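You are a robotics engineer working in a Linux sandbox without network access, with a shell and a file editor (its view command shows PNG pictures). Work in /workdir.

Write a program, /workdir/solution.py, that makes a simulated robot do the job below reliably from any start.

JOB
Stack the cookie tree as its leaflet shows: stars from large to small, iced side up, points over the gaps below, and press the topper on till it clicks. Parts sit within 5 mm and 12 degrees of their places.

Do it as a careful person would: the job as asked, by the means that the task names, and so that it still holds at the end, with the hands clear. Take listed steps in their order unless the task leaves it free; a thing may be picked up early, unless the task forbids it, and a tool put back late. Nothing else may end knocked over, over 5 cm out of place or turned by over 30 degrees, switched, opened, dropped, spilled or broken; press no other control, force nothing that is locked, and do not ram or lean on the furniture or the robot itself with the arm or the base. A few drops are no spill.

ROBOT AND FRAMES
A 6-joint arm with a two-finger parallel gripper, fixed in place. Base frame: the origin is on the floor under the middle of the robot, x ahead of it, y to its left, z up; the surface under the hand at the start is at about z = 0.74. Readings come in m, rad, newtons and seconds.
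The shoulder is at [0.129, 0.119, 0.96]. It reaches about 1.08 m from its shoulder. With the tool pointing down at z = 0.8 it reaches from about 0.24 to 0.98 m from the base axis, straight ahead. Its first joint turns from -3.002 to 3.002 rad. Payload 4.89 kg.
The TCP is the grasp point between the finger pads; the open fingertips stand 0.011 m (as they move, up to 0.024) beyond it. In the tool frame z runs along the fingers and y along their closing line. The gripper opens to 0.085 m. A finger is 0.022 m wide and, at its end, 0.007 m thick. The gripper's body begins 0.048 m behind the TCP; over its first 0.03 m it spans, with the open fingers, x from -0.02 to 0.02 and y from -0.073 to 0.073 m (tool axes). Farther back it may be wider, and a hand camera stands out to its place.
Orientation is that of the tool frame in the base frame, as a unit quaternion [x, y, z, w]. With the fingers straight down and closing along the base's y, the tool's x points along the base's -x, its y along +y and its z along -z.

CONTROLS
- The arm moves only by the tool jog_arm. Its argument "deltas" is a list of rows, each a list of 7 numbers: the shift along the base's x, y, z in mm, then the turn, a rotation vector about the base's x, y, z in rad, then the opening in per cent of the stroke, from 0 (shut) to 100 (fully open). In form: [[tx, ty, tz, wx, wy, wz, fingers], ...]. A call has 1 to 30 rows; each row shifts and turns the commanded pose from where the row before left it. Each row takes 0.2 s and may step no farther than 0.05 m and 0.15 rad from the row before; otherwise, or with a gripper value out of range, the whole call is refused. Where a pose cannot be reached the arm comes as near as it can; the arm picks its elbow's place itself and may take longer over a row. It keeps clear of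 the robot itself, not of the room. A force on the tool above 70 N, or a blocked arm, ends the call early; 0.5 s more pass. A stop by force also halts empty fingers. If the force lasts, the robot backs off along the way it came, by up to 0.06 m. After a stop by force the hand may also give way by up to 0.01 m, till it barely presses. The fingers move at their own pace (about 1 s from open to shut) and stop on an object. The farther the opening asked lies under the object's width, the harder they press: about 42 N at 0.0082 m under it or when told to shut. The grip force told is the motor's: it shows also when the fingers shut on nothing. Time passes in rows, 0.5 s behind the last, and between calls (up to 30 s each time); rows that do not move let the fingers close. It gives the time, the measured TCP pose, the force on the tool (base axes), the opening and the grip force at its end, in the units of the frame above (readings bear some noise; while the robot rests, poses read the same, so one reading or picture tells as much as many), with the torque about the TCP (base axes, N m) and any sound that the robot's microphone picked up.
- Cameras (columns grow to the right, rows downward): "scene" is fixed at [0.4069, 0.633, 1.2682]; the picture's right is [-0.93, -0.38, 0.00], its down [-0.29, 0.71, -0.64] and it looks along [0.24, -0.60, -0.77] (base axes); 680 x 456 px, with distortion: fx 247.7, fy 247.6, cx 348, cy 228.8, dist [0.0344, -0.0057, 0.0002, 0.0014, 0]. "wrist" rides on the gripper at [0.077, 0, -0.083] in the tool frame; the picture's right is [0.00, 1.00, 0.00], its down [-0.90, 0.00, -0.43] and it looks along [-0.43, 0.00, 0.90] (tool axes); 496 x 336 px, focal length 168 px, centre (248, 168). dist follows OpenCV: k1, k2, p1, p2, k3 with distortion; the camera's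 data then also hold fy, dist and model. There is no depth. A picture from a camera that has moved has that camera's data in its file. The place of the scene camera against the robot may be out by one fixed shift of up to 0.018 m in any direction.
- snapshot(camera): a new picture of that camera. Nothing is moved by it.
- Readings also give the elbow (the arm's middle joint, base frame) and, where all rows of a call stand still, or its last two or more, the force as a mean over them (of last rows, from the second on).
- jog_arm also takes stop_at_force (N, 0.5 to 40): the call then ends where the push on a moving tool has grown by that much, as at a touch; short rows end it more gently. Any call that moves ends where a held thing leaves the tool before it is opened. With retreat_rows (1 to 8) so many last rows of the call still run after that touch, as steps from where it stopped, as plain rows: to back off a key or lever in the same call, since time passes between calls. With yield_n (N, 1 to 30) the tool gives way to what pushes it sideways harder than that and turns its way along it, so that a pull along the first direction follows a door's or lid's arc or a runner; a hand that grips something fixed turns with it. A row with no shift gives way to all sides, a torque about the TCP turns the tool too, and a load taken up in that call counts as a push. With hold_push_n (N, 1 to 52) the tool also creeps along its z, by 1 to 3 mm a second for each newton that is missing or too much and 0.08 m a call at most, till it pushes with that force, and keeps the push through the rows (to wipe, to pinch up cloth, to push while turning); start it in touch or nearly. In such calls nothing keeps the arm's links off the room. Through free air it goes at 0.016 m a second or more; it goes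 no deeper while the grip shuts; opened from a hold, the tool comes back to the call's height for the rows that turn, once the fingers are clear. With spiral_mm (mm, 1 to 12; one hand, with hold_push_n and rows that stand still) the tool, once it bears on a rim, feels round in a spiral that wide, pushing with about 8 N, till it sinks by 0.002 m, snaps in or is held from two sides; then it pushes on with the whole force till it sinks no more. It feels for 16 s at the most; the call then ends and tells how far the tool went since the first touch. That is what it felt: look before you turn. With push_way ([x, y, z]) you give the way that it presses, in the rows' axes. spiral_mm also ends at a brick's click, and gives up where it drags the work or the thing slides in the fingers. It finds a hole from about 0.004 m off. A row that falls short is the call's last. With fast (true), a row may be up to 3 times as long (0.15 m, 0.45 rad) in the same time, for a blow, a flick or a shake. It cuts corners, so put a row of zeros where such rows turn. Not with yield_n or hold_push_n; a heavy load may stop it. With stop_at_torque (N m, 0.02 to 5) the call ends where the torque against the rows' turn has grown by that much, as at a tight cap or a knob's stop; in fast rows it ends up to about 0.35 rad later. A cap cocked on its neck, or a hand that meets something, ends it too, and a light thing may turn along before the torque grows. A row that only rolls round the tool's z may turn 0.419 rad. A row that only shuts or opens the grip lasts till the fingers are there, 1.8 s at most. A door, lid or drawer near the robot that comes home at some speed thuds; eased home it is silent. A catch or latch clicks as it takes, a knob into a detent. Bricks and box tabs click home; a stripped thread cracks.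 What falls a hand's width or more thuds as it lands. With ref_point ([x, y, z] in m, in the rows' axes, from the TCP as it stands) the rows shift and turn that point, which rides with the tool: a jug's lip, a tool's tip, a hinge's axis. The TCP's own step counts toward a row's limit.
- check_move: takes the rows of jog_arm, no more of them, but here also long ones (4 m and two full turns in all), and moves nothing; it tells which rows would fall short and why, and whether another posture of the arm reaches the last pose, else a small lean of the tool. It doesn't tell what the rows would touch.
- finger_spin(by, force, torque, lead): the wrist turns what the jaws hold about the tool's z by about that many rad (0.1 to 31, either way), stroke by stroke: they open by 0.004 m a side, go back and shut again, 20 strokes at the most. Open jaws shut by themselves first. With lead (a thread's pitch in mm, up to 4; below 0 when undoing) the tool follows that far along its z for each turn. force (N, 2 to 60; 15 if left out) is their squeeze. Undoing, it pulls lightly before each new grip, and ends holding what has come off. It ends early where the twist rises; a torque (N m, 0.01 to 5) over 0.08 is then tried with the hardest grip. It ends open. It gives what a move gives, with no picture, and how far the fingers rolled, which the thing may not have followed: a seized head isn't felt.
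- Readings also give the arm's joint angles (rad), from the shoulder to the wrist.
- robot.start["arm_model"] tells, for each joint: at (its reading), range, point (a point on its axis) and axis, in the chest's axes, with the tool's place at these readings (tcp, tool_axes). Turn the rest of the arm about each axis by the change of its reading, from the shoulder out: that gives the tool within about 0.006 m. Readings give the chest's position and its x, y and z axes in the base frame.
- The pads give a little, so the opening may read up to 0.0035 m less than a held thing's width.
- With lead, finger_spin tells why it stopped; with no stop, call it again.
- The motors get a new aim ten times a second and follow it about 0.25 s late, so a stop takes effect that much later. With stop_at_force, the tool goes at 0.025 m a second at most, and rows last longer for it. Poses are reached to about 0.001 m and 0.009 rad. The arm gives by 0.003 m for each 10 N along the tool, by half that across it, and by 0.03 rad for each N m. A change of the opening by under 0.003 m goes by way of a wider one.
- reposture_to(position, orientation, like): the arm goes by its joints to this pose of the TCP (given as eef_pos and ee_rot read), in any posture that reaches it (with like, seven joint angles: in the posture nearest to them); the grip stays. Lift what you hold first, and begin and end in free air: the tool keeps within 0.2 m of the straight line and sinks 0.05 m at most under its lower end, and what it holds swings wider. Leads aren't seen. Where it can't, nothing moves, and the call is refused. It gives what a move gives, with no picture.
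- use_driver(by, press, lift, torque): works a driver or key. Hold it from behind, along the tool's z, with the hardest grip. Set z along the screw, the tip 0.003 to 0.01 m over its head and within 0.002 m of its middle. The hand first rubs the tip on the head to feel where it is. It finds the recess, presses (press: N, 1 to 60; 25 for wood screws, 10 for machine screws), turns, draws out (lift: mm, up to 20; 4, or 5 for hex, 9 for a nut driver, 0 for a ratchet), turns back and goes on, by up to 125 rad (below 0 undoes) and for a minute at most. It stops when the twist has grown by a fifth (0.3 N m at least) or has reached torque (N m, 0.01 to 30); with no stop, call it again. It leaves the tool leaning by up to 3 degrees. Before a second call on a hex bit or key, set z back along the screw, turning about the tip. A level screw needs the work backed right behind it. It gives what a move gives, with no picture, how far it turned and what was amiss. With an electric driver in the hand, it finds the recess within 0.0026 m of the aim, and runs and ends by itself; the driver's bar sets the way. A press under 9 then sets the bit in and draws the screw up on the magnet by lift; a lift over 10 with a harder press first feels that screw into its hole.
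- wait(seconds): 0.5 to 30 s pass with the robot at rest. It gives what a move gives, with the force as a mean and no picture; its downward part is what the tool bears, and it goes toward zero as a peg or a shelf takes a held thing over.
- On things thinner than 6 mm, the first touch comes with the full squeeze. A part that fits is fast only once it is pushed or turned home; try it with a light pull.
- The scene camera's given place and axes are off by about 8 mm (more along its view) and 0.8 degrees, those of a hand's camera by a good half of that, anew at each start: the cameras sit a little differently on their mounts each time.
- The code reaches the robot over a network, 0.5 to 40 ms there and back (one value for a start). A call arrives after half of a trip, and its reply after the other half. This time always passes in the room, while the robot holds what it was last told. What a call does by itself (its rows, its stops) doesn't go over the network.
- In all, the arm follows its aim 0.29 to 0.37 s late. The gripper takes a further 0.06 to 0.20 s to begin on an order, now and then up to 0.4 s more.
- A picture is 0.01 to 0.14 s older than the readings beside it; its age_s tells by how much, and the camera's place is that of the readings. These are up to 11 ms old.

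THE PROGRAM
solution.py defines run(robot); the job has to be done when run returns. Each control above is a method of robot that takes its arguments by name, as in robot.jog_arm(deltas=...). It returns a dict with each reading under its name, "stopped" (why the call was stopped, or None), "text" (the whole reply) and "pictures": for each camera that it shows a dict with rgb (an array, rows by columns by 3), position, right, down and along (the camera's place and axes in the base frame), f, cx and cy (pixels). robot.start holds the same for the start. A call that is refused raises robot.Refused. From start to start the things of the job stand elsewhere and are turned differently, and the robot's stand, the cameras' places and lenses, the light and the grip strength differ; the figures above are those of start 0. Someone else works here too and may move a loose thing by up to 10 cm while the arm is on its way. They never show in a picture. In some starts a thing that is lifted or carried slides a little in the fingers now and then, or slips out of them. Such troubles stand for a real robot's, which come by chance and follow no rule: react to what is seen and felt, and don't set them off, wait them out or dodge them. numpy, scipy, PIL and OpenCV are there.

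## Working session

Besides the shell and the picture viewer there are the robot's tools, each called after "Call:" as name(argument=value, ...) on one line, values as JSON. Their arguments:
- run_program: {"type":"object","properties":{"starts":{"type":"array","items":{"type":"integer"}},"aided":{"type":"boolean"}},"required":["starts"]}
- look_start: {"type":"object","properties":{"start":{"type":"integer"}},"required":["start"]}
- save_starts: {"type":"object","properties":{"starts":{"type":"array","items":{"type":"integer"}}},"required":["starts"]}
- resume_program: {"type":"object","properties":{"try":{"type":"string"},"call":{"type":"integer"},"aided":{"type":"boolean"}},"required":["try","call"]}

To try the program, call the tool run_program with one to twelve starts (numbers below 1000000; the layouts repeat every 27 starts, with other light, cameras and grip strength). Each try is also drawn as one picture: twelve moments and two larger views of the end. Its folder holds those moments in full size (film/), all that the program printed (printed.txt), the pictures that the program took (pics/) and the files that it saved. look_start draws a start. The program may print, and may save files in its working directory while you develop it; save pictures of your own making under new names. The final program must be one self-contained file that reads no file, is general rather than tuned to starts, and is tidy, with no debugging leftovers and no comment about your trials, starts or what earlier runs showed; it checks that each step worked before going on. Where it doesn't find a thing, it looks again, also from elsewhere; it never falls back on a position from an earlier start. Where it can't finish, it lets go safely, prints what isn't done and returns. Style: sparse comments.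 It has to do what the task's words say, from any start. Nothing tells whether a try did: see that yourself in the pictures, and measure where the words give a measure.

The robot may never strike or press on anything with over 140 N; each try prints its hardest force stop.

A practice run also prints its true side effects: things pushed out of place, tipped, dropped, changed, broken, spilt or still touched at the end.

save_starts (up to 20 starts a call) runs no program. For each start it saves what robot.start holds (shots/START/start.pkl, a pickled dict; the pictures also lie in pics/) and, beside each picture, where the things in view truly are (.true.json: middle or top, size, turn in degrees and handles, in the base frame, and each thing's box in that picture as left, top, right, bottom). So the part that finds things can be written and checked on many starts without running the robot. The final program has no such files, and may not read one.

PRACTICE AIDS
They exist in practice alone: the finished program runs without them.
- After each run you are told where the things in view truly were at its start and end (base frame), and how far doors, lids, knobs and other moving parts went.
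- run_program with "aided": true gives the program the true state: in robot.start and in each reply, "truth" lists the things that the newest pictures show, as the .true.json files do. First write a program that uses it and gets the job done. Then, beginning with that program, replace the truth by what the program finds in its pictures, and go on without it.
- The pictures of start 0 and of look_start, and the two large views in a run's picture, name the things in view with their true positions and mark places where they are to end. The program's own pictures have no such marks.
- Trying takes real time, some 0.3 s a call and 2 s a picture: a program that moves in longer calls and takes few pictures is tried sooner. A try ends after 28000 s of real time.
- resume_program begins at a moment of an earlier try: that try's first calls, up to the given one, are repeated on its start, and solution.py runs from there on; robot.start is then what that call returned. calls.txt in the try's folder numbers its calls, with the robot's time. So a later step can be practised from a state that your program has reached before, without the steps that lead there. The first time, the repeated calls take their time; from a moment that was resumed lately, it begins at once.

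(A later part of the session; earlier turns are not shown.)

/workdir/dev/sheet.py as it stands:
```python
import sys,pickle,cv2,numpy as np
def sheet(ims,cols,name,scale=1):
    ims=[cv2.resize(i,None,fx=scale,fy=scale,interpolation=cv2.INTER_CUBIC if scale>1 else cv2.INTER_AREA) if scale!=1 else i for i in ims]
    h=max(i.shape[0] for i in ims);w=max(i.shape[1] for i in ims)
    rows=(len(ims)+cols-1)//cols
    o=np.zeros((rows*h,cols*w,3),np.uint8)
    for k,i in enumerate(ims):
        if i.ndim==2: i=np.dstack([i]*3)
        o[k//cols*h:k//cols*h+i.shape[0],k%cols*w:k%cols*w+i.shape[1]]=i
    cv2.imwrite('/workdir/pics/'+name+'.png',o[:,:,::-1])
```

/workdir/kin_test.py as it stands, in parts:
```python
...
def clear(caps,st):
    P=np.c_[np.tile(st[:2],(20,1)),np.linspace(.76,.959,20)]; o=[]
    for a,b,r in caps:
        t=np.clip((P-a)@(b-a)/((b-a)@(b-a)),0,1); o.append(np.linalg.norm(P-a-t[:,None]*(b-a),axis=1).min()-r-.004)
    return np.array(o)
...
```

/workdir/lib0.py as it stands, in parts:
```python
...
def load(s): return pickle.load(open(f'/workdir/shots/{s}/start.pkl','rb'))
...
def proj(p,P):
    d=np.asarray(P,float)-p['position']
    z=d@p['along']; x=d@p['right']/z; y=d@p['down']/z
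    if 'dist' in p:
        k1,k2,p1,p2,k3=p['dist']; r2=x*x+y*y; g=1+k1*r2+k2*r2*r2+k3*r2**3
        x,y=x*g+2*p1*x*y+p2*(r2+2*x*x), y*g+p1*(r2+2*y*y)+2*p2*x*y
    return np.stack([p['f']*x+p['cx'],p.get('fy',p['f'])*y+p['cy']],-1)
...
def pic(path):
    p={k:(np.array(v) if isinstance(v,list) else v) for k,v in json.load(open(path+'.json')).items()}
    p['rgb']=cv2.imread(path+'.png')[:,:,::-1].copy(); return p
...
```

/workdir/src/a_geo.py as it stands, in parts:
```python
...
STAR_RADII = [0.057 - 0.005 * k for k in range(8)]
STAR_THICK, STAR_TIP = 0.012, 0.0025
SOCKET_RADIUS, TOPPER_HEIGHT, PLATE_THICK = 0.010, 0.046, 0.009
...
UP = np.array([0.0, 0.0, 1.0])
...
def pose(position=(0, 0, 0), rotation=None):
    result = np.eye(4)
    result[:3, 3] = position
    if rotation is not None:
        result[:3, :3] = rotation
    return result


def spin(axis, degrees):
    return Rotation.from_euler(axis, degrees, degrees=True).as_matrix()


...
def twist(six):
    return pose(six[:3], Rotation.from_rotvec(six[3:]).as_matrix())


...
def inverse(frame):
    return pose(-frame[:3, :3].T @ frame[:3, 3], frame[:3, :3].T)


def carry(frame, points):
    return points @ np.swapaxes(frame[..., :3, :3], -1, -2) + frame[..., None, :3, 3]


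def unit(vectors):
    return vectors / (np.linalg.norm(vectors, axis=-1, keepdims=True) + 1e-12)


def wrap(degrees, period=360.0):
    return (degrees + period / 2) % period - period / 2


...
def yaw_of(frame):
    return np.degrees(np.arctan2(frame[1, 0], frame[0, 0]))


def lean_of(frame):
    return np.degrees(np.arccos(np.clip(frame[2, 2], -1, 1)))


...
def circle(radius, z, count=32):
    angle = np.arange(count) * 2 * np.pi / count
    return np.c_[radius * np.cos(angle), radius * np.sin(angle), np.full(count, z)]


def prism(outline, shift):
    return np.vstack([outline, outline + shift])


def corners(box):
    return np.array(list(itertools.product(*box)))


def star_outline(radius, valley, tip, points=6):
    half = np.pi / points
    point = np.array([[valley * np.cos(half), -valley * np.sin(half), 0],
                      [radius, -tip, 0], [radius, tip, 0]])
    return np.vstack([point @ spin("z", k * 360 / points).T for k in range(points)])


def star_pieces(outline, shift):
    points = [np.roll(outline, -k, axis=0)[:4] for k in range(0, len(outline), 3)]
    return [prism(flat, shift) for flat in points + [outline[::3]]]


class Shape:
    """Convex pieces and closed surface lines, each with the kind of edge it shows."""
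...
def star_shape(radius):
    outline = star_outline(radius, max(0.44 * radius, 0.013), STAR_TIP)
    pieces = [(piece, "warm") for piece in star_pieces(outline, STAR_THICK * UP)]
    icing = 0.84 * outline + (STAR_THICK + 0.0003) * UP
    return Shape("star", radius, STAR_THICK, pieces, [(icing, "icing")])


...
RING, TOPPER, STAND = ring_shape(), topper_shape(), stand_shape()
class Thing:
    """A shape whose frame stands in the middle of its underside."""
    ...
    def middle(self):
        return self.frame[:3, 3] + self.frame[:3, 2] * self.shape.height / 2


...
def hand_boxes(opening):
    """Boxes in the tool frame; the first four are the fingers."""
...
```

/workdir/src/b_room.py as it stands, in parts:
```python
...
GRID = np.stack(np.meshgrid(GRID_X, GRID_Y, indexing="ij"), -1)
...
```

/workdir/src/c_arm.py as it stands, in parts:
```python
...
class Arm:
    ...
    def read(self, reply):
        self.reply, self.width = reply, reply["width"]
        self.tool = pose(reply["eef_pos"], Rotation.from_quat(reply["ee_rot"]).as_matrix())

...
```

```bash
cd /workdir && cat > src/d_view.py <<'E'


# ---------------------------------------------------------------- pictures

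MOUNT = pose((0.077, 0, -0.083), spin("ZX", [90, -25.5]))


def sample(image, pixels):
    flat = pixels.reshape(-1, 2)
    padded = np.vstack([flat, np.zeros((-len(flat) % 1024, 2))]).astype(np.float32)
    values = cv2.remap(image, padded.reshape(-1, 1024, 2), None, cv2.INTER_LINEAR)
    return values.reshape(-1, *image.shape[2:])[:len(flat)].reshape(pixels.shape[:-1] + image.shape[2:])


def warmth(rgb):
    return (rgb[..., 0] - rgb[..., 2]) / (rgb.sum(-1) + 0.1)


class Eye:
    """What all pictures share: the colour balance and the camera's seat on its mount."""

    def __init__(self, picture):
        rgb = picture["rgb"].reshape(-1, 3) / 255.0
        rgb = rgb[(rgb.min(1) > 0.2) & (rgb.max(1) < 0.9)]
        self.gain = 1 / np.median(rgb / rgb.mean(1, keepdims=True), axis=0)
        self.seat = np.eye(4)


class View:
    def __init__(self, eye, picture, opening):
        self.eye = eye
        axes = np.c_[picture["right"], picture["down"], picture["along"]]
        self.told = pose(picture["position"], Rotation.from_matrix(axes).as_matrix())
        self.focal, self.centre = picture["f"], np.array([picture["cx"], picture["cy"]]) - 0.5
        self.rgb = (picture["rgb"] * eye.gain / 255).astype(np.float32)
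        self.clear = np.ones(self.rgb.shape[:2], np.float32)
        for box in hand_boxes(opening)[:7]:
            self.hide(carry(self.told @ inverse(MOUNT), corners(box)))
        self.clear[:2] = self.clear[-2:] = self.clear[:, :2] = self.clear[:, -2:] = 0

    @property
    def camera(self):
        return self.told @ self.eye.seat

    def project(self, points):
        local = (points - self.camera[:3, 3]) @ self.camera[:3, :3]
        return self.focal * local[..., :2] / np.maximum(local[..., 2:], 0.004) + self.centre

    def hide(self, points):
        hull = cv2.convexHull(np.rint(self.project(points)).astype(np.int32))
        cv2.fillConvexPoly(self.clear, hull, 0)
        cv2.polylines(self.clear, [hull], True, 0, 7)

    def chart(self, plane, height):
        """The picture laid flat on a level plane, and where it shows that plane."""
        pixels = self.project(np.dstack([plane, np.full(plane.shape[:2], height)]))
        return sample(self.rgb, pixels), sample(self.clear, pixels) > 0.99
E
cat > dev/common.py <<'E'
import sys,pickle,time
sys.path.insert(0,'/workdir/dev'); sys.path.insert(0,'/workdir')
from sheet import *
import glob,os
def mods(*names):
    g=sys._getframe(1).f_globals
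    for n in names:
        f=glob.glob(f'/workdir/src/{n}_*.py')[0]
        exec(compile(open(f).read(),f,'exec'),g)
np.set_printoptions(precision=4,suppress=True,linewidth=160)
def u8(a): return np.clip(np.nan_to_num(a)*255,0,255).astype(np.uint8)
E
python3 - <<'E'
import sys; sys.path.insert(0,'dev')
from common import *
mods('a','b','d')
print(Rotation.from_matrix(MOUNT[:3,:3]).as_rotvec(degrees=True))
ims=[];ms=[]
for s in (0,4,15,22):
    L=pickle.load(open(f'runs/008_start{s}/L.pkl','rb'))
    eye=Eye(L[0][2]); print(eye.gain)
    V=[View(eye,p,r['width']) for tag,r,p,t in L[:9]]
    ms.append(u8(V[3].rgb*(0.5+0.5*V[3].clear[...,None])+.2*(1-V[3].clear[...,None])*[0,1,0]))
    C=[v.chart(GRID,0.751) for v in V]
    A=np.array([np.where(m[...,None],c,np.nan) for c,m in C])
    med=np.nanmedian(A,0)
    ims.append(u8(med)[100:520,150:800][::-1,::-1])
sheet(ims,2,'s3',1.2); sheet(ms[:2],2,'s4')
E
```

```text
[-19.9977 -19.9977  88.3771]
[0.935  0.9818 1.098 ]
[0.9185 0.9945 1.1054]
[0.9783 1.     1.0248]
[0.9812 0.9838 1.0377]<stdin>:13: RuntimeWarning: All-NaN slice encountered
```

View /workdir/pics/s3.png

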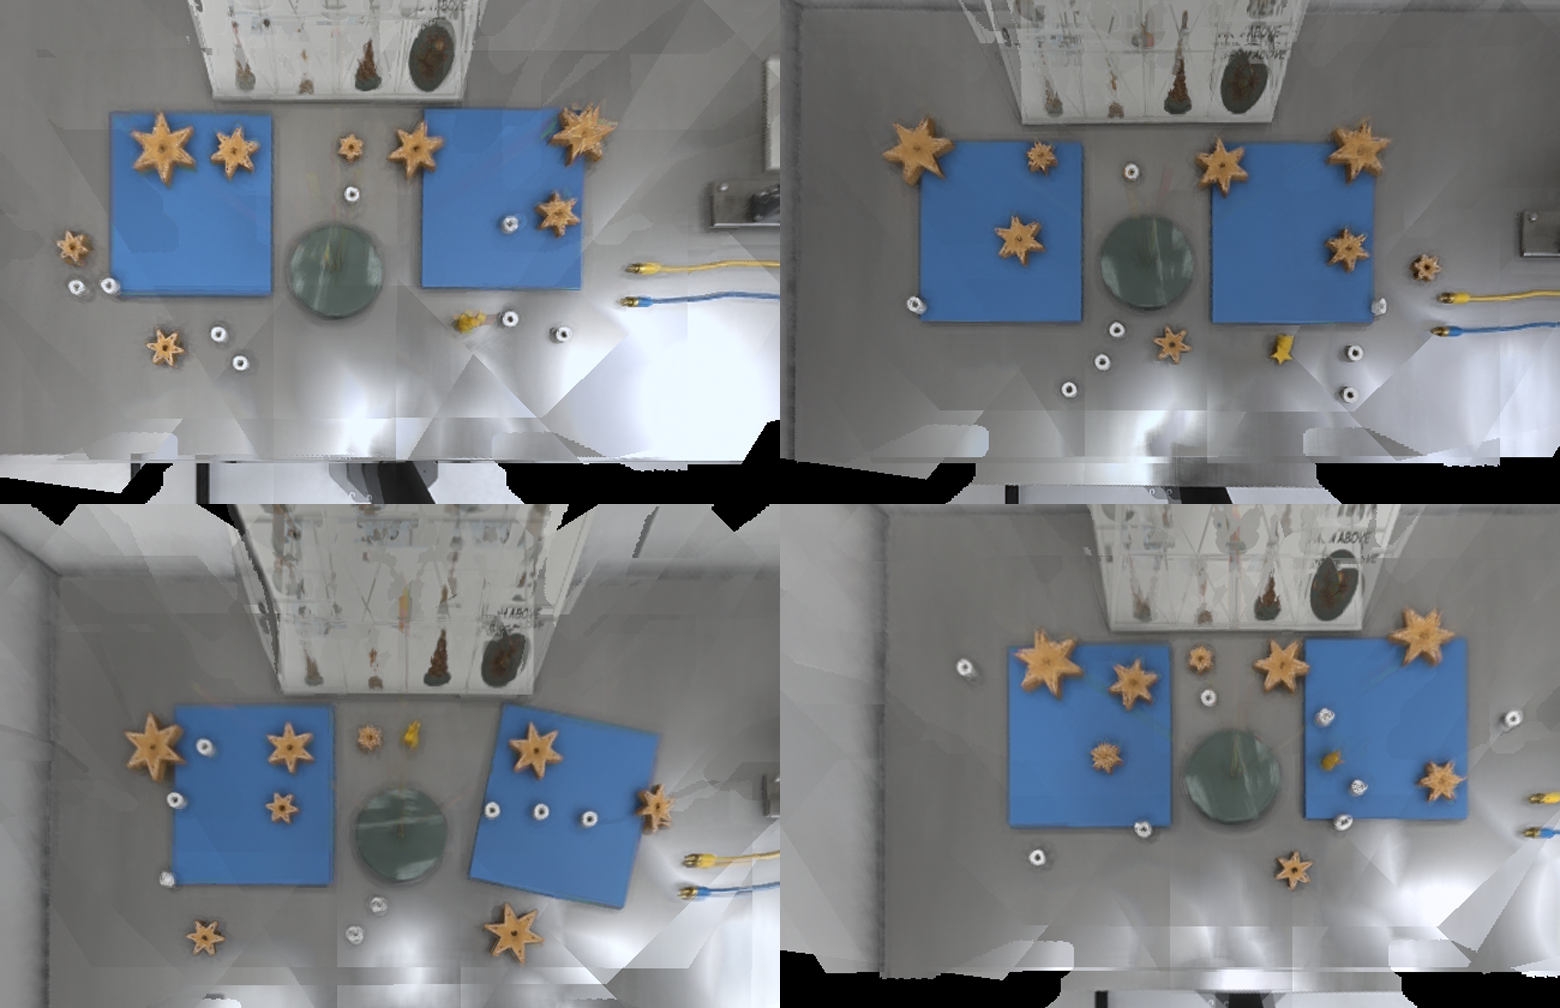

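View /workdir/pics/s4.png

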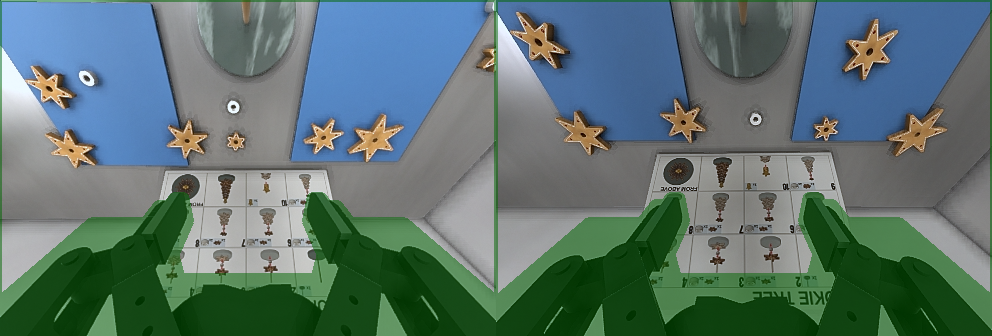

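```bash
cd /workdir && cat > src/e_fit.py <<'E'


# ---------------------------------------------------------------- fitting shapes to pictures

EDGE_KINDS = ["warm", "icing", "hole", "any"]
FREE = np.array([0.02, 0.02, 0.02, 0.5, 0.5, 0.5])
FLAT = np.array([0.02, 0.02, 1e-5, 1e-4, 1e-4, 0.5])


def outward(pixels):
    step = np.roll(pixels, -1, axis=0) - pixels
    sense = np.sign((pixels[:, 0] * step[:, 1] - pixels[:, 1] * step[:, 0]).sum())
    return sense * unit(step[:, ::-1] * [1, -1]), np.linalg.norm(step, axis=1)


def edges_of(thing, view):
    """Points (in the thing's frame) where edges should show, their normals and kinds."""
    loops, hulls = [], []
    for piece, kind in thing.shape.pieces:
        pixels = view.project(carry(thing.frame, piece))
        order = cv2.convexHull(pixels.astype(np.float32), returnPoints=False)[:, 0]
        loops.append((piece[order], pixels[order], kind))
    if carry(inverse(thing.frame), view.camera[None, :3, 3])[0, 2] > thing.shape.height + 0.01:
        loops += [(loop, view.project(carry(thing.frame, loop)), kind) for loop, kind in thing.shape.lines]
    found = []
    for number, (loop, pixels, kind) in enumerate(loops):
        normals, lengths = outward(pixels)
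        is_hull = number < len(thing.shape.pieces)
        if is_hull:
            hulls.append((normals, (normals * pixels).sum(1)))
        ends = np.cumsum(lengths)
        spacing = max(2.0, ends[-1] / 250)
        along = np.arange(spacing / 2, ends[-1], spacing)
        side = np.searchsorted(ends, along)
        share = ((ends[side] - along) / lengths[side])[:, None]
        points = share * loop[side] + (1 - share) * loop[(side + 1) % len(loop)]
        found.append(np.c_[points, normals[side], np.tile([EDGE_KINDS.index(kind), is_hull], (len(side), 1))])
    found = np.vstack(found)
    pixels = view.project(carry(thing.frame, found[:, :3]))
    shown = sample(view.clear, pixels) > 0.99
    for normals, limits in hulls:
        shown &= (found[:, 6] == 0) | (((pixels + 1.5 * found[:, 3:5]) @ normals.T > limits).any(1))
    return found[shown, :3], found[shown, 3:5], found[shown, 5].astype(int)


def seek(view, pixels, normals, kinds, reach):
    """How far along its normal each edge really lies, and how plain it is."""
    steps = np.arange(-reach - 1.5, reach + 1.51, 0.5)
    rgb = sample(view.rgb, pixels[:, None] + steps[:, None] * normals[:, None])
    light, warm, pale = rgb.mean(2), warmth(rgb), rgb[..., 2]
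    local = light[:, 3:-1] + light[:, 1:-3] + 0.2
    responses = np.stack([
        (warm[:, 1:-3] - warm[:, 3:-1]) / 0.08,
        (pale[:, 2:-2] - np.maximum(pale[:, :-4], pale[:, 4:])) / local / 0.04,
        (light[:, 3:-1] - light[:, 1:-3]) / local / 0.1,
        np.linalg.norm(rgb[:, 3:-1] - rgb[:, 1:-3], axis=2) / local / 0.12])
    rows, steps = np.arange(len(pixels)), steps[2:-2]
    response = responses[kinds, rows]
    before, here, after = response[:, :-2], response[:, 1:-1], response[:, 2:]
    merit = np.sqrt(np.maximum(here, 0)) * np.exp(-0.5 * (steps[1:-1] / reach) ** 2)
    merit *= (here >= before) & (here >= after)
    best = merit.argmax(1)
    before, here, after = before[rows, best], here[rows, best], after[rows, best]
    peak = np.clip(0.25 * (before - after) / np.minimum(before - 2 * here + after, -1e-6), -0.25, 0.25)
    return steps[1:-1][best] + peak, np.clip(here, 0, 1) * (merit[rows, best] > 0)


def equations(thing, views, reach):
    """Normal equations for a twist of the thing and of the camera's seat, and the match per view."""
    matrix, vector, matches = np.zeros((12, 12)), np.zeros(12), []
    for view in views:
        points, normals, kinds = edges_of(thing, view)
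        if len(points) < 8:
            continue
        relative = inverse(view.camera) @ thing.frame
        local = carry(relative, points)
        miss, plain = seek(view, view.project(carry(thing.frame, points)), normals, kinds, reach)
        slope = np.c_[normals, -(normals * local[:, :2]).sum(1) / local[:, 2]] * view.focal / local[:, 2:]
        own = slope @ relative[:3, :3]
        rows = np.c_[own, np.cross(points, own), -slope, -np.cross(local, slope)]
        weight = plain / (1 + (miss / (0.35 * reach)) ** 2) ** 1.5
        matrix += rows.T @ (rows * weight[:, None])
        vector += rows.T @ (miss * weight)
        matches.append((len(points), (plain * np.exp(-(miss / 0.8) ** 2)).mean()))
    return matrix, vector, np.reshape(matches, (-1, 2))


def difference(a, b):
    step = inverse(a) @ b
    return np.r_[step[:3, 3], Rotation.from_matrix(step[:3, :3]).as_rotvec()]


def fit(thing, views, slack=FREE, reaches=(4, 3, 2, 2, 1.5, 1.5)):
    """The thing moved to where the views show it, and the share of its edges found there."""
    moved = Thing(thing.shape, thing.frame)
    for reach in reaches:
        matrix, vector, matches = equations(moved, views, reach)
        pull = difference(moved.frame, thing.frame) / slack ** 2
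        step = np.linalg.solve(matrix[:6, :6] + np.diag(slack ** -2.0), vector[:6] + pull)
        moved.frame = moved.frame @ twist(step)
    return moved, (matches[:, 0] @ matches[:, 1]) / max(matches[:, 0].sum(), 1)


def calibrate(eye, sightings, reaches=(4, 3, 3, 2, 2, 1.5, 1.5, 1.5)):
    """Find the camera's seat from (thing, views, slack); the things are moved along."""
    firsts = [thing.frame for thing, _, _ in sightings]
    spread = np.array([0.004] * 3 + [0.008] * 3)
    for reach in reaches:
        matrix, vector = np.diag(spread ** -2.0), difference(eye.seat, np.eye(4)) / spread ** 2
        parts = []
        for (thing, views, slack), first in zip(sightings, firsts):
            full, right, _ = equations(thing, views, reach)
            own = np.linalg.inv(full[:6, :6] + np.diag(slack ** -2.0))
            pull = right[:6] + difference(thing.frame, first) / slack ** 2
            matrix += full[6:, 6:] - full[6:, :6] @ own @ full[:6, 6:]
            vector += right[6:] - full[6:, :6] @ own @ pull
            parts.append((own @ pull, own @ full[:6, 6:]))
        step = np.linalg.solve(matrix, vector)
        eye.seat = eye.seat @ twist(step)
        for (thing, _, _), (alone, coupling) in zip(sightings, parts):
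            thing.frame = thing.frame @ twist(alone - coupling @ step)
E
cat >> dev/common.py <<'E'
def overlay(G,thing,view,size=70,scale=4,draw=True):
    u,v=view.project(thing.middle[None])[0]
    u0,v0=int(u)-size//2,int(v)-size//2
    im=cv2.copyMakeBorder(u8(view.rgb),300,300,300,300,cv2.BORDER_CONSTANT)
    u0=int(np.clip(u0,-300,496+300-size)); v0=int(np.clip(v0,-300,336+300-size))
    im=cv2.resize(im[v0+300:v0+300+size,u0+300:u0+300+size],None,fx=scale,fy=scale,interpolation=cv2.INTER_CUBIC)
    if draw:
        pts,n,k=G['edges_of'](thing,view)
        for p,kk in zip(view.project(G['carry'](thing.frame,pts)),k):
            q=(p-[u0,v0]+.5)*scale-.5
            cv2.circle(im,(int(round(q[0])),int(round(q[1]))),1,[(0,255,0),(255,0,255),(0,255,255),(255,0,0)][kk],-1)
    return im
def true_thing(G,t):
    n=t['name']
    sh={'tree stand':G['STAND'],'fondant ring':G['RING'],'sugar topper':G['TOPPER']}.get(n)
    if n=='star cookie': sh=G['STARS'][int(round((.114-t['size'][0])/.01))]
    if sh is None: return None
    return G['Thing'](sh,G['pose'](np.array(t['centre'])-[0,0,sh.height/2],G['spin']('z',t['yaw'])))
E
cat > dev/t1.py <<'E'
from common import *
mods('a','b','d','e'); G=globals()
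out={}
for s in (0,4,15,22):
    L=pickle.load(open(f'runs/008_start{s}/L.pkl','rb'))
    eye=Eye(L[0][2])
    V=[View(eye,p,r['width']) for tag,r,p,t in L]
    S=[];TT=[]
    for t in L[0][3]:
        th=true_thing(G,t)
        if th is None or t['tilt']>0: continue
        if th.shape is STAND: vs=V[:14]
        else: vs=[v for v,l in zip(V,L) if l[0][0]=='part' and np.allclose(l[0][2],t['centre'])]+[v for v in V[:14] if np.linalg.norm(v.camera[:3,3]-th.middle)<.42]
        S.append((th,vs,FREE)); TT.append(t)
    t0=time.time(); calibrate(eye,S); calibrate(eye,S); print(s,'seat',difference(np.eye(4),eye.seat)*1000,time.time()-t0)
    for (th,vs,_),t in zip(S,TT):
        f,q=fit(th,vs,reaches=(1.5,))
        print(t['name'][:6],t['size'][0],len(vs),((th.middle-t['centre'])*1000).round(1),'yaw %.1f lean %.1f q %.2f'%(wrap(yaw_of(th.frame)-t['yaw'],60),lean_of(th.frame),q))
    out[s]=(eye.seat,[(t,th.frame) for (th,_,_),t in zip(S,TT)])
    if s==4: sheet([overlay(G,th,vs[1],130,3) for th,vs,_ in S if th.shape.kind=='star']+[overlay(G,th,vs[k],43,9) for th,vs,_ in S[1:4] if th.shape.kind=='ring' for k in(0,2)]+[overlay(G,S[0][0],V[12],195,2)],4,'s5')
pickle.dump(out,open('dev/cal.pkl','wb'))
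E
python3 dev/t1.py
```

```text
0 seat [0.0306 4.6857 0.4811 1.0195 5.1032 0.538 ] 1.204754114151001
tree s 0.15 14 [-0.3 -1.1  0.6] yaw 0.1 lean 0.0 q 0.67
fondan 0.024 13 [-0.3 -1.1  1.1] yaw -24.2 lean 0.3 q 0.84
star c 0.114 4 [-0.2 -0.8  0.7] yaw 0.5 lean 0.2 q 0.80
fondan 0.024 9 [-0.2 -0.6  0.9] yaw -8.7 lean 0.7 q 0.84
star c 0.104 3 [-0.4 -0.9  0.8] yaw -0.2 lean 0.2 q 0.69
fondan 0.024 3 [-0.1 -0.5  1. ] yaw -4.9 lean 0.4 q 0.85
fondan 0.024 5 [ 0.4 -1.   0.8] yaw 20.6 lean 1.8 q 0.85
star c 0.084 6 [-0.4 -0.9  0.8] yaw -0.2 lean 0.1 q 0.78
fondan 0.024 11 [ 0.1 -1.2  1.1] yaw -13.0 lean 0.2 q 0.81
star c 0.074 4 [-0.4 -0.8  0.7] yaw 0.3 lean 0.1 q 0.76
fondan 0.024 5 [-0.2 -0.4  0.9] yaw -1.6 lean 0.5 q 0.89
star c 0.064 7 [-0.7 -1.   3.3] yaw -0.3 lean 5.6 q 0.33
fondan 0.024 8 [ 0.  -1.   1.3] yaw 1.1 lean 2.6 q 0.83
star c 0.054 3 [-0.4 -0.7  7.6] yaw 0.1 lean 2.2 q 0.15
fondan 0.024 4 [ 0.1 -0.5  0.6] yaw -5.5 lean 0.5 q 0.84
4 seat [ 0.3794  1.0435  2.3231 -1.5111  3.1146 -5.76  ] 1.5510096549987793
tree s 0.15 14 [ 0.1 -0.9  0.2] yaw 0.5 lean 0.1 q 0.73
fondan 0.024 5 [ 0.4 -0.6  0.3] yaw 2.6 lean 0.8 q 0.87
star c 0.114 3 [ 0.3 -0.7  0.2] yaw 0.5 lean 0.1 q 0.71
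fondan 0.024 11 [ 0.1 -1.   0.7] yaw 3.8 lean 0.3 q 0.86
star c 0.104 4 [ 0.3 -0.9  0.2] yaw 0.3 lean 0.3 q 0.73
fondan 0.024 12 [ 0.3 -1.1  0.5] yaw -3.9 lean 0.9 q 0.82
star c 0.094 8 [ 0.3 -0.8  0.3] yaw 0.3 lean 0.3 q 0.71
fondan 0.024 12 [ 0.5 -0.6  0.4] yaw -13.0 lean 0.4 q 0.83
star c 0.084 9 [ 0.2 -0.8  0.1] yaw 0.4 lean 0.0 q 0.76
fondan 0.024 5 [ 1.1 -0.6  0. ] yaw 0.1 lean 0.9 q 0.87
star c 0.074 5 [ 0.5 -0.7  0.1] yaw 0.0 lean 0.1 q 0.78
fondan 0.024 4 [-0.1 -0.6  0.3] yaw -0.7 lean 1.0 q 0.83
star c 0.064 12 [ 0.7 -1.   0.1] yaw 0.0 lean 0.4 q 0.60
fondan 0.024 9 [ 0.8 -0.8  0.1] yaw -9.6 lean 1.3 q 0.78
star c 0.054 6 [ 0.4 -0.8 -0.1] yaw -0.0 lean 0.4 q 0.76
15 seat [ 3.5922 -3.0816 -7.5276 -4.6618  0.7295 -0.0496] 1.2808985710144043
tree s 0.15 14 [-0.8  0.2 -0.2] yaw 1.8 lean 0.1 q 0.58
fondan 0.024 4 [-0.6 -0.1  0.6] yaw 0.7 lean 1.2 q 0.84
star c 0.104 10 [-1.1 -0.3  0.3] yaw -0.4 lean 0.3 q 0.60
fondan 0.024 4 [-0.8 -0.2  1. ] yaw -1.1 lean 0.3 q 0.87
star c 0.094 5 [-1.1 -0.6  0.4] yaw 0.3 lean 0.2 q 0.76
fondan 0.024 12 [-0.2 -0.5  0.5] yaw 4.3 lean 1.2 q 0.82
star c 0.084 6 [-0.6  0.1  0.2] yaw 0.1 lean 0.1 q 0.75
fondan 0.024 12 [-0.3  0.   0.6] yaw -1.4 lean 0.6 q 0.81
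fondan 0.024 9 [-0.9 -0.4  0.7] yaw -4.0 lean 1.3 q 0.85
star c 0.064 5 [-0.5 -0.2  0.2] yaw -0.1 lean 0.3 q 0.55
fondan 0.024 5 [ 2.2  2.5 -3.1] yaw -12.1 lean 15.4 q 0.35
star c 0.054 9 [-0.7  0.1  0.2] yaw 0.3 lean 0.2 q 0.73
fondan 0.024 11 [-0.5 -0.1  0.7] yaw 11.8 lean 0.9 q 0.82
22 seat [ 2.9981 -3.29    3.0835 -6.4634 -3.2106  4.0745] 1.3191170692443848
tree s 0.15 14 [-0.5 -0.9  0.5] yaw 3.0 lean 0.2 q 0.62
fondan 0.024 3 [-0.  -0.2  0.7] yaw -1.8 lean 1.3 q 0.81
star c 0.114 4 [-0.6 -0.5  0.6] yaw 0.3 lean 0.1 q 0.71
fondan 0.024 10 [ 0.2 -0.   0.6] yaw 3.5 lean 1.4 q 0.83
star c 0.104 4 [-0.3 -0.3  0.6] yaw 0.4 lean 0.2 q 0.64
fondan 0.024 5 [-0.5 -0.8  0.7] yaw 5.4 lean 0.4 q 0.82
star c 0.084 6 [-0.6 -0.6  0.8] yaw 0.0 lean 0.1 q 0.72
fondan 0.024 10 [ 0.2 -0.7  0.9] yaw 2.3 lean 0.6 q 0.81
star c 0.074 6 [-0.4 -0.5  0.2] yaw 0.1 lean 0.1 q 0.71
fondan 0.024 3 [ 3.4  1.7 -3.9] yaw 4.6 lean 13.9 q 0.36
star c 0.064 13 [-0.  -0.5  0.3] yaw 0.2 lean 0.3 q 0.55
fondan 0.024 12 [ 0.1  2.8 -2.9] yaw -23.5 lean 21.4 q 0.24
star c 0.054 9 [-0.4 -0.5  0.5] yaw 0.2 lean 0.3 q 0.69
```

View /workdir/pics/s5.png

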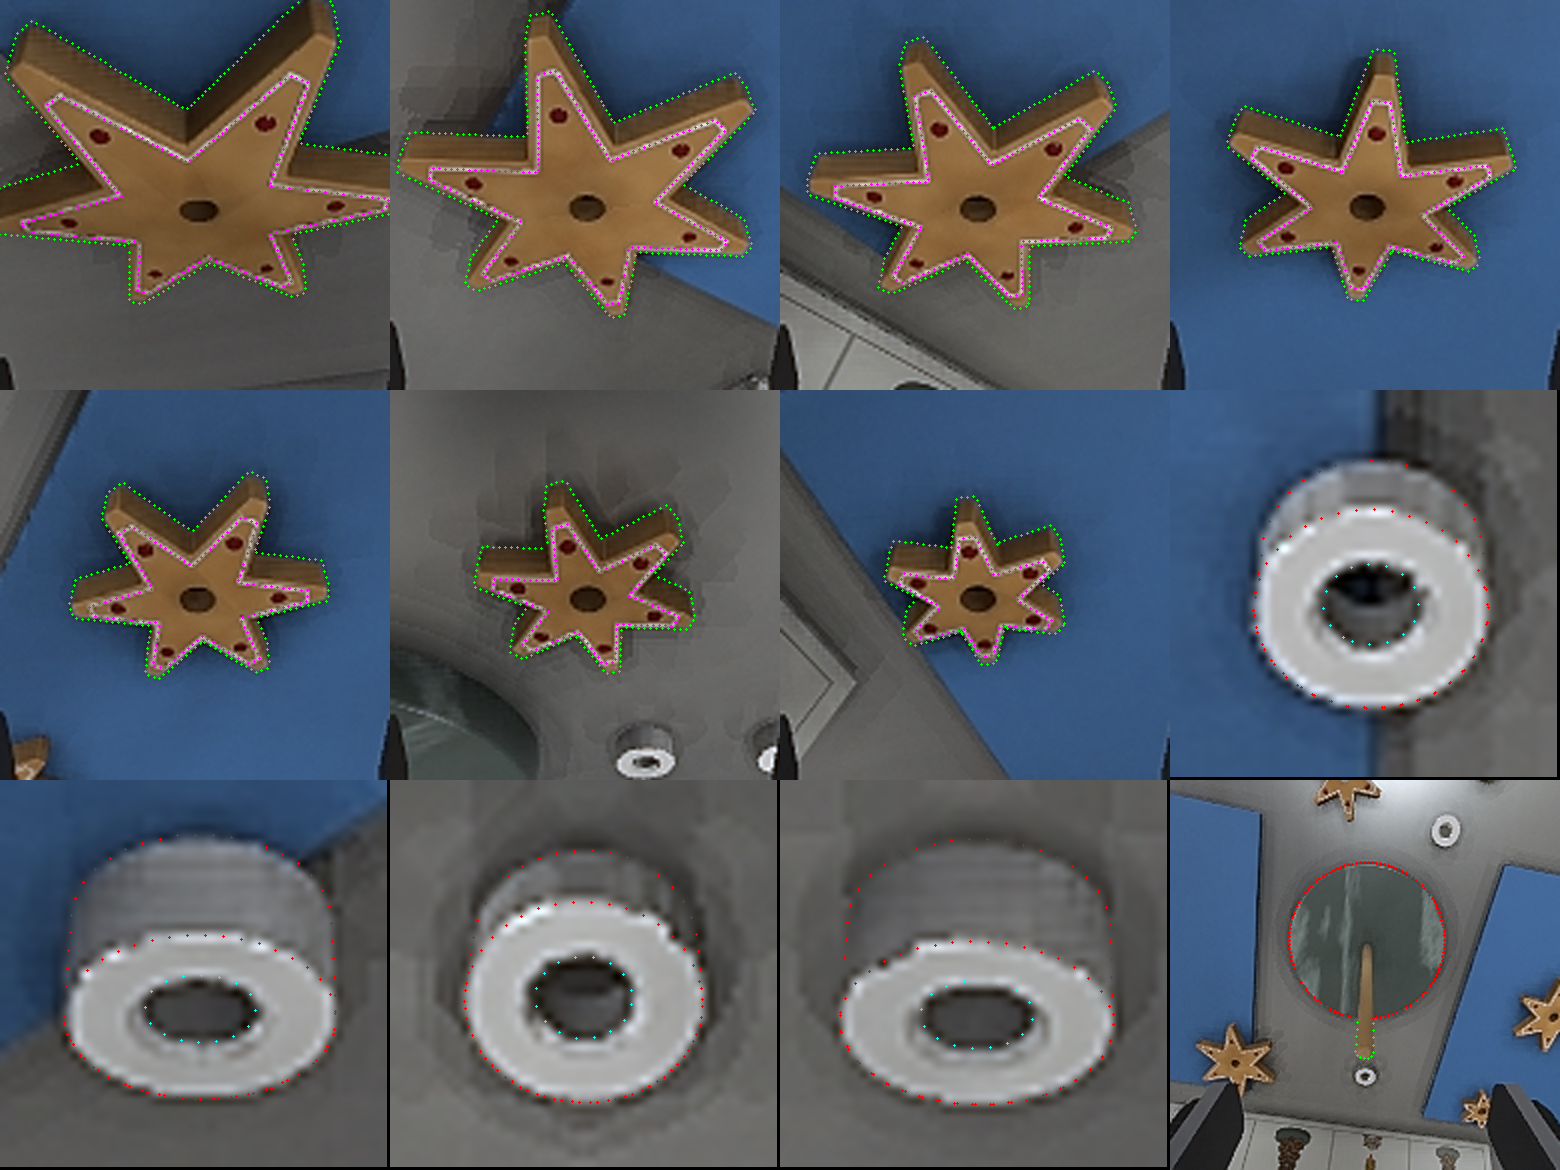

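```bash
cd /workdir && cat > dev/t2.py <<'E'
from common import *
mods('a','b','d','e'); G=globals()
for s in (0,4,15,22):
    L=pickle.load(open(f'runs/008_start{s}/L.pkl','rb'))
    D=np.array([p['position']-(pose(r['eef_pos'],Rotation.from_quat(r['ee_rot']).as_matrix())@MOUNT)[:3,3] for tag,r,p,t in L])*1000
    print(s,D.mean(0),D.std(0),L[3][1]['chest position'])
cal=pickle.load(open('dev/cal.pkl','rb'))
D={}
for s in (0,4,15,22):
    L=pickle.load(open(f'runs/008_start{s}/L.pkl','rb'))
    eye=Eye(L[0][2]); eye.seat=cal[s][0]
    for t,fr in cal[s][1]:
        vs=[View(eye,l[2],l[1]['width']) for l in L if l[0][0]=='part' and np.allclose(l[0][2],t['centre'])]
        th=true_thing(G,t); th.frame=fr
        if vs and fit(th,vs,reaches=(1.5,))[1]>.5: D.setdefault(t['size'][0],[]).append((fr,vs))
from scipy.optimize import minimize
def mk(R,x):
    val,tip,dr,sc,ih,ival,itip=x/1000
    outline=star_outline(R+dr,val,tip)
    pieces=[(p,'warm') for p in star_pieces(outline,STAR_THICK*UP)]
    return Shape('star',R,STAR_THICK,pieces,[(star_outline(sc,ival,itip)+(STAR_THICK+ih)*UP,'icing')])
def cost(sh,items):
    c=0;n=0
    for fr,vs in items:
        th=Thing(sh,fr)
        for v in vs:
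            p,nn,k=edges_of(th,v); m,pl=seek(v,v.project(carry(fr,p)),nn,k,2)
            c+=(pl*np.log(1+(m/.5)**2)).sum(); n+=pl.sum()
    return c/n
for d in sorted(D):
    if d<.03: continue
    R=d/2; v0=max(.44*R,.013)*1000
    x0=np.array([v0,2.5,0,840*R,.3,.84*v0,2.1])
    r=minimize(lambda x:cost(mk(R,x),D[d][:2]),x0,method='Nelder-Mead',options=dict(maxfev=220,initial_simplex=np.vstack([x0,x0+np.eye(7)*.5])))
    print(d,len(D[d]),r.x.round(2),'valley/R %.3f icing %.3f %.3f'%(r.x[0]/R/1000,r.x[3]/R/1000,r.x[5]/r.x[0]),'%.3f -> %.3f'%(cost(mk(R,x0),D[d][:2]),r.fun))
from lib0 import pic,proj
ims=[]
for n in ('003','005','008','010'):
    p=pic(f'runs/004_start0/pics/{n}_wrist'); u,v=proj(p,[.605,.026,.763]).astype(int)
    im=cv2.copyMakeBorder(p['rgb'],60,60,60,60,cv2.BORDER_CONSTANT); ims.append(im[v+10:v+110,u+10:u+110]); print(p['position'],p['along'])
sheet(ims,4,'s6',4)
E
python3 dev/t2.py
```

```text
0 [-0.1017 -0.8282  0.3675] [0.1644 0.1769 0.1809] [0.0002, 0.0, 0.9601]
4 [ 0.6117 -0.4506  0.3332] [0.1715 0.1829 0.1914] [-0.0, -0.0, 0.96]
15 [-0.6141  0.0863  0.3146] [0.1809 0.202  0.1783] [0.0001, -0.0001, 0.9601]
22 [-0.2606 -0.6306  0.2992] [0.1825 0.2029 0.177 ] [-0.0001, -0.0, 0.9601]
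0.054 3 [14.19  2.3  -0.38 22.5   0.1  11.47  1.93] valley/R 0.526 icing 0.833 0.808 0.521 -> 0.291
0.064 3 [15.78  2.58 -0.72 26.58  0.12 12.13  2.03] valley/R 0.493 icing 0.830 0.769 0.774 -> 0.495
0.074 3 [17.19  2.47 -0.6  30.83  0.14 14.17  2.07] valley/R 0.465 icing 0.833 0.825 0.473 -> 0.268
0.084 4 [19.4   2.32 -0.44 35.1   0.13 16.07  2.04] valley/R 0.462 icing 0.836 0.828 0.456 -> 0.264
0.094 2 [21.71  2.35 -0.52 39.36  0.19 17.83  2.08] valley/R 0.462 icing 0.837 0.821 0.497 -> 0.301
0.104 4 [23.95  2.32 -0.5  43.47  0.15 19.77  2.01] valley/R 0.461 icing 0.836 0.826 0.537 -> 0.369
0.114 3 [25.91  2.45 -0.45 47.66  0.17 21.52  2.08] valley/R 0.455 icing 0.836 0.830 0.478 -> 0.320
[0.5439 0.0282 0.8679] [ 0.4298  0.0012 -0.9029]
[0.5082 0.0296 0.8088] [ 0.8723  0.0005 -0.489 ]
[0.5643 0.125  0.809 ] [ 0.437  -0.7557 -0.4879]
[0.6749 0.1243 0.8098] [-0.4322 -0.7523 -0.4973]
```

View /workdir/pics/s6.png

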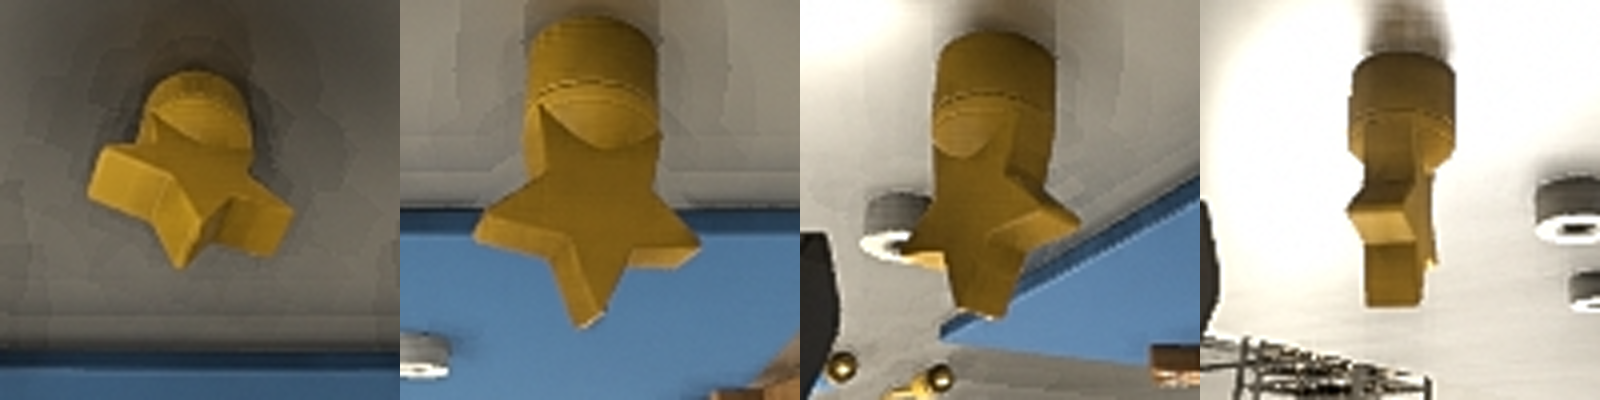

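```bash
cd /workdir && python3 - <<'E'
import re
s=open('src/a_geo.py').read()
s=s.replace("outline = star_outline(radius, max(0.44 * radius, 0.013), STAR_TIP)","outline = star_outline(radius - 0.0004, max(0.46 * radius, 0.014), STAR_TIP)")
s=s.replace("icing = 0.84 * outline + (STAR_THICK + 0.0003) * UP","icing = 0.837 * outline + (STAR_THICK + 0.0002) * UP")
s=s.replace("STAR_THICK, STAR_TIP = 0.012, 0.0025","STAR_THICK, STAR_TIP = 0.012, 0.0024")
open('src/a_geo.py','w').write(s)
s=open('src/d_view.py').read()
s=s.replace('''    def __init__(self, picture):
        rgb''','''    def __init__(self, picture, tool):
        self.offset = (tool @ MOUNT)[:3, 3] - picture["position"]
        rgb''')
s=s.replace('pose(picture["position"], Rot','pose(picture["position"] + eye.offset, Rot')
open('src/d_view.py','w').write(s)
s=open('src/e_fit.py').read()
s=s.replace('''    if carry(inverse(thing.frame), view.camera[None, :3, 3])[0, 2] > thing.shape.height + 0.01:
        loops += [(loop, view.project(carry(thing.frame, loop)), kind) for loop, kind in thing.shape.lines]
''','''    eye_level = (inverse(thing.frame) @ view.camera)[2, 3]
    loops += [(loop, view.project(carry(thing.frame, loop)), kind)
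              for loop, kind in thing.shape.lines if eye_level > loop[0, 2] + 0.01]
''')
open('src/e_fit.py','w').write(s)
E
cat >> dev/common.py <<'E'
def toolof(G,r): return G['pose'](r['eef_pos'],G['Rotation'].from_quat(r['ee_rot']).as_matrix())
E
cat > dev/t3.py <<'E'
from common import *
mods('a','b','d','e'); G=globals()
from scipy.optimize import minimize
from lib0 import pic
cal=pickle.load(open('dev/cal.pkl','rb'))
L=pickle.load(open(f'runs/008_start0/L.pkl','rb'))
eye=Eye(L[0][2],toolof(G,L[0][1])); eye.seat=cal[0][0]
V=[View(eye,pic(f'runs/004_start0/pics/{n}_wrist'),.085) for n in ('003','005','008','010')]
def mk(x):
    r,h,th,R,val,zc,H=x/1000
    socket=prism(circle(r,0),h*UP)
    outline=star_outline(R,val,0.0003,5)@spin('y',-90).T+[-th/2,0,zc]
    return Shape('topper',.016,.046,[(p,'warm') for p in [socket]+star_pieces(outline,[th,0,0])])
def cost(sh,fr,vs):
    c=0;n=0
    th=Thing(sh,fr)
    for v in vs:
        p,nn,k=edges_of(th,v); m,pl=seek(v,v.project(carry(fr,p)),nn,k,3)
        c+=(pl*np.log(1+(m/.5)**2)).sum(); n+=pl.sum()
    return c/n
x=np.array([10,18,9,17,8.5,29,0.])
best=max((fit(Thing(mk(x),pose((.605,.026,.74),spin('z',y))),V,FLAT) for y in (68,158,-22)),key=lambda a:a[1]); th=best[0]; print(yaw_of(th.frame),best[1])
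for it in range(4):
    r=minimize(lambda x:cost(mk(x),th.frame,V),x,method='Nelder-Mead',options=dict(maxfev=200,initial_simplex=np.vstack([x,x+np.eye(7)*.7]))); x=r.x
    th,q=fit(Thing(mk(x),th.frame),V,FLAT); print(x.round(2),r.fun,q,th.frame[:3,3],yaw_of(th.frame))
ims=[overlay(G,th,v,100,4) for v in V]
# stand
def mks(x):
    rr,top,ch,tip,br,bt=x/1000
    rod=np.vstack([circle(rr,bt),circle(rr,top-ch),circle(tip,top)])
    return Shape('stand',.075,.219,[(rod,'warm')],[(circle(br,bt,64),'any')])
V=[View(eye,l[2],.085) for l in L[:14]]
t=[t for t in L[0][3] if t['name']=='tree stand'][0]; th=Thing(None,pose(t['centre'][:2]+[.74])); x=np.array([4,219,2,2.2,75,20.])
for it in range(3):
    th,q=fit(Thing(mks(x),th.frame),V,FLAT); print(x.round(2),q,th.frame[:3,3],t['centre'])
    r=minimize(lambda x:cost(mks(x),th.frame,V),x,method='Nelder-Mead',options=dict(maxfev=150,initial_simplex=np.vstack([x,x+np.eye(6)*.7]))); x=r.x
ims+=[overlay(G,th,V[7],133,3),overlay(G,th,V[9],200,2)]
tt=Thing(Shape('x',0,.41,th.shape.pieces),th.frame)
ims+=[overlay(G,tt,V[k],50,8) for k in (10,13)]
sheet(ims,4,'s6')
E
python3 dev/t3.py
```

```text
158.4649853349956 0.6679512663410861
[10.38 17.52  8.8  17.22  8.71 29.21  0.2 ] 0.6136905946237992 0.7266454907034259 [0.6044 0.026  0.74  ] 158.98099188230307
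[10.3  17.29  8.6  17.14  8.79 29.3   0.7 ] 0.6122084517821668 0.726860783156563 [0.6044 0.026  0.74  ] 159.22738192386063
[10.34 17.03  8.59 17.18  8.84 29.28  1.12] 0.6002099547698302 0.7346820155083883 [0.6044 0.026  0.74  ] 159.25079266608483
[10.33 17.09  8.63 17.15  8.84 29.27  1.19] 0.5967598498043295 0.7354984164113213 [0.6044 0.026  0.74  ] 159.31118894922238
[  4.  219.    2.    2.2  75.   20. ] 0.591274094381833 [0.6876 0.2419 0.74  ] [0.688, 0.242, 0.849]
[  4.22 219.58   1.73   2.51  74.46  20.82] 0.6168945973847793 [0.6874 0.2418 0.74  ] [0.688, 0.242, 0.849]
[  4.33 219.55   1.91   2.57  74.63  21.07] 0.621409000871362 [0.6873 0.2417 0.74  ] [0.688, 0.242, 0.849]
```

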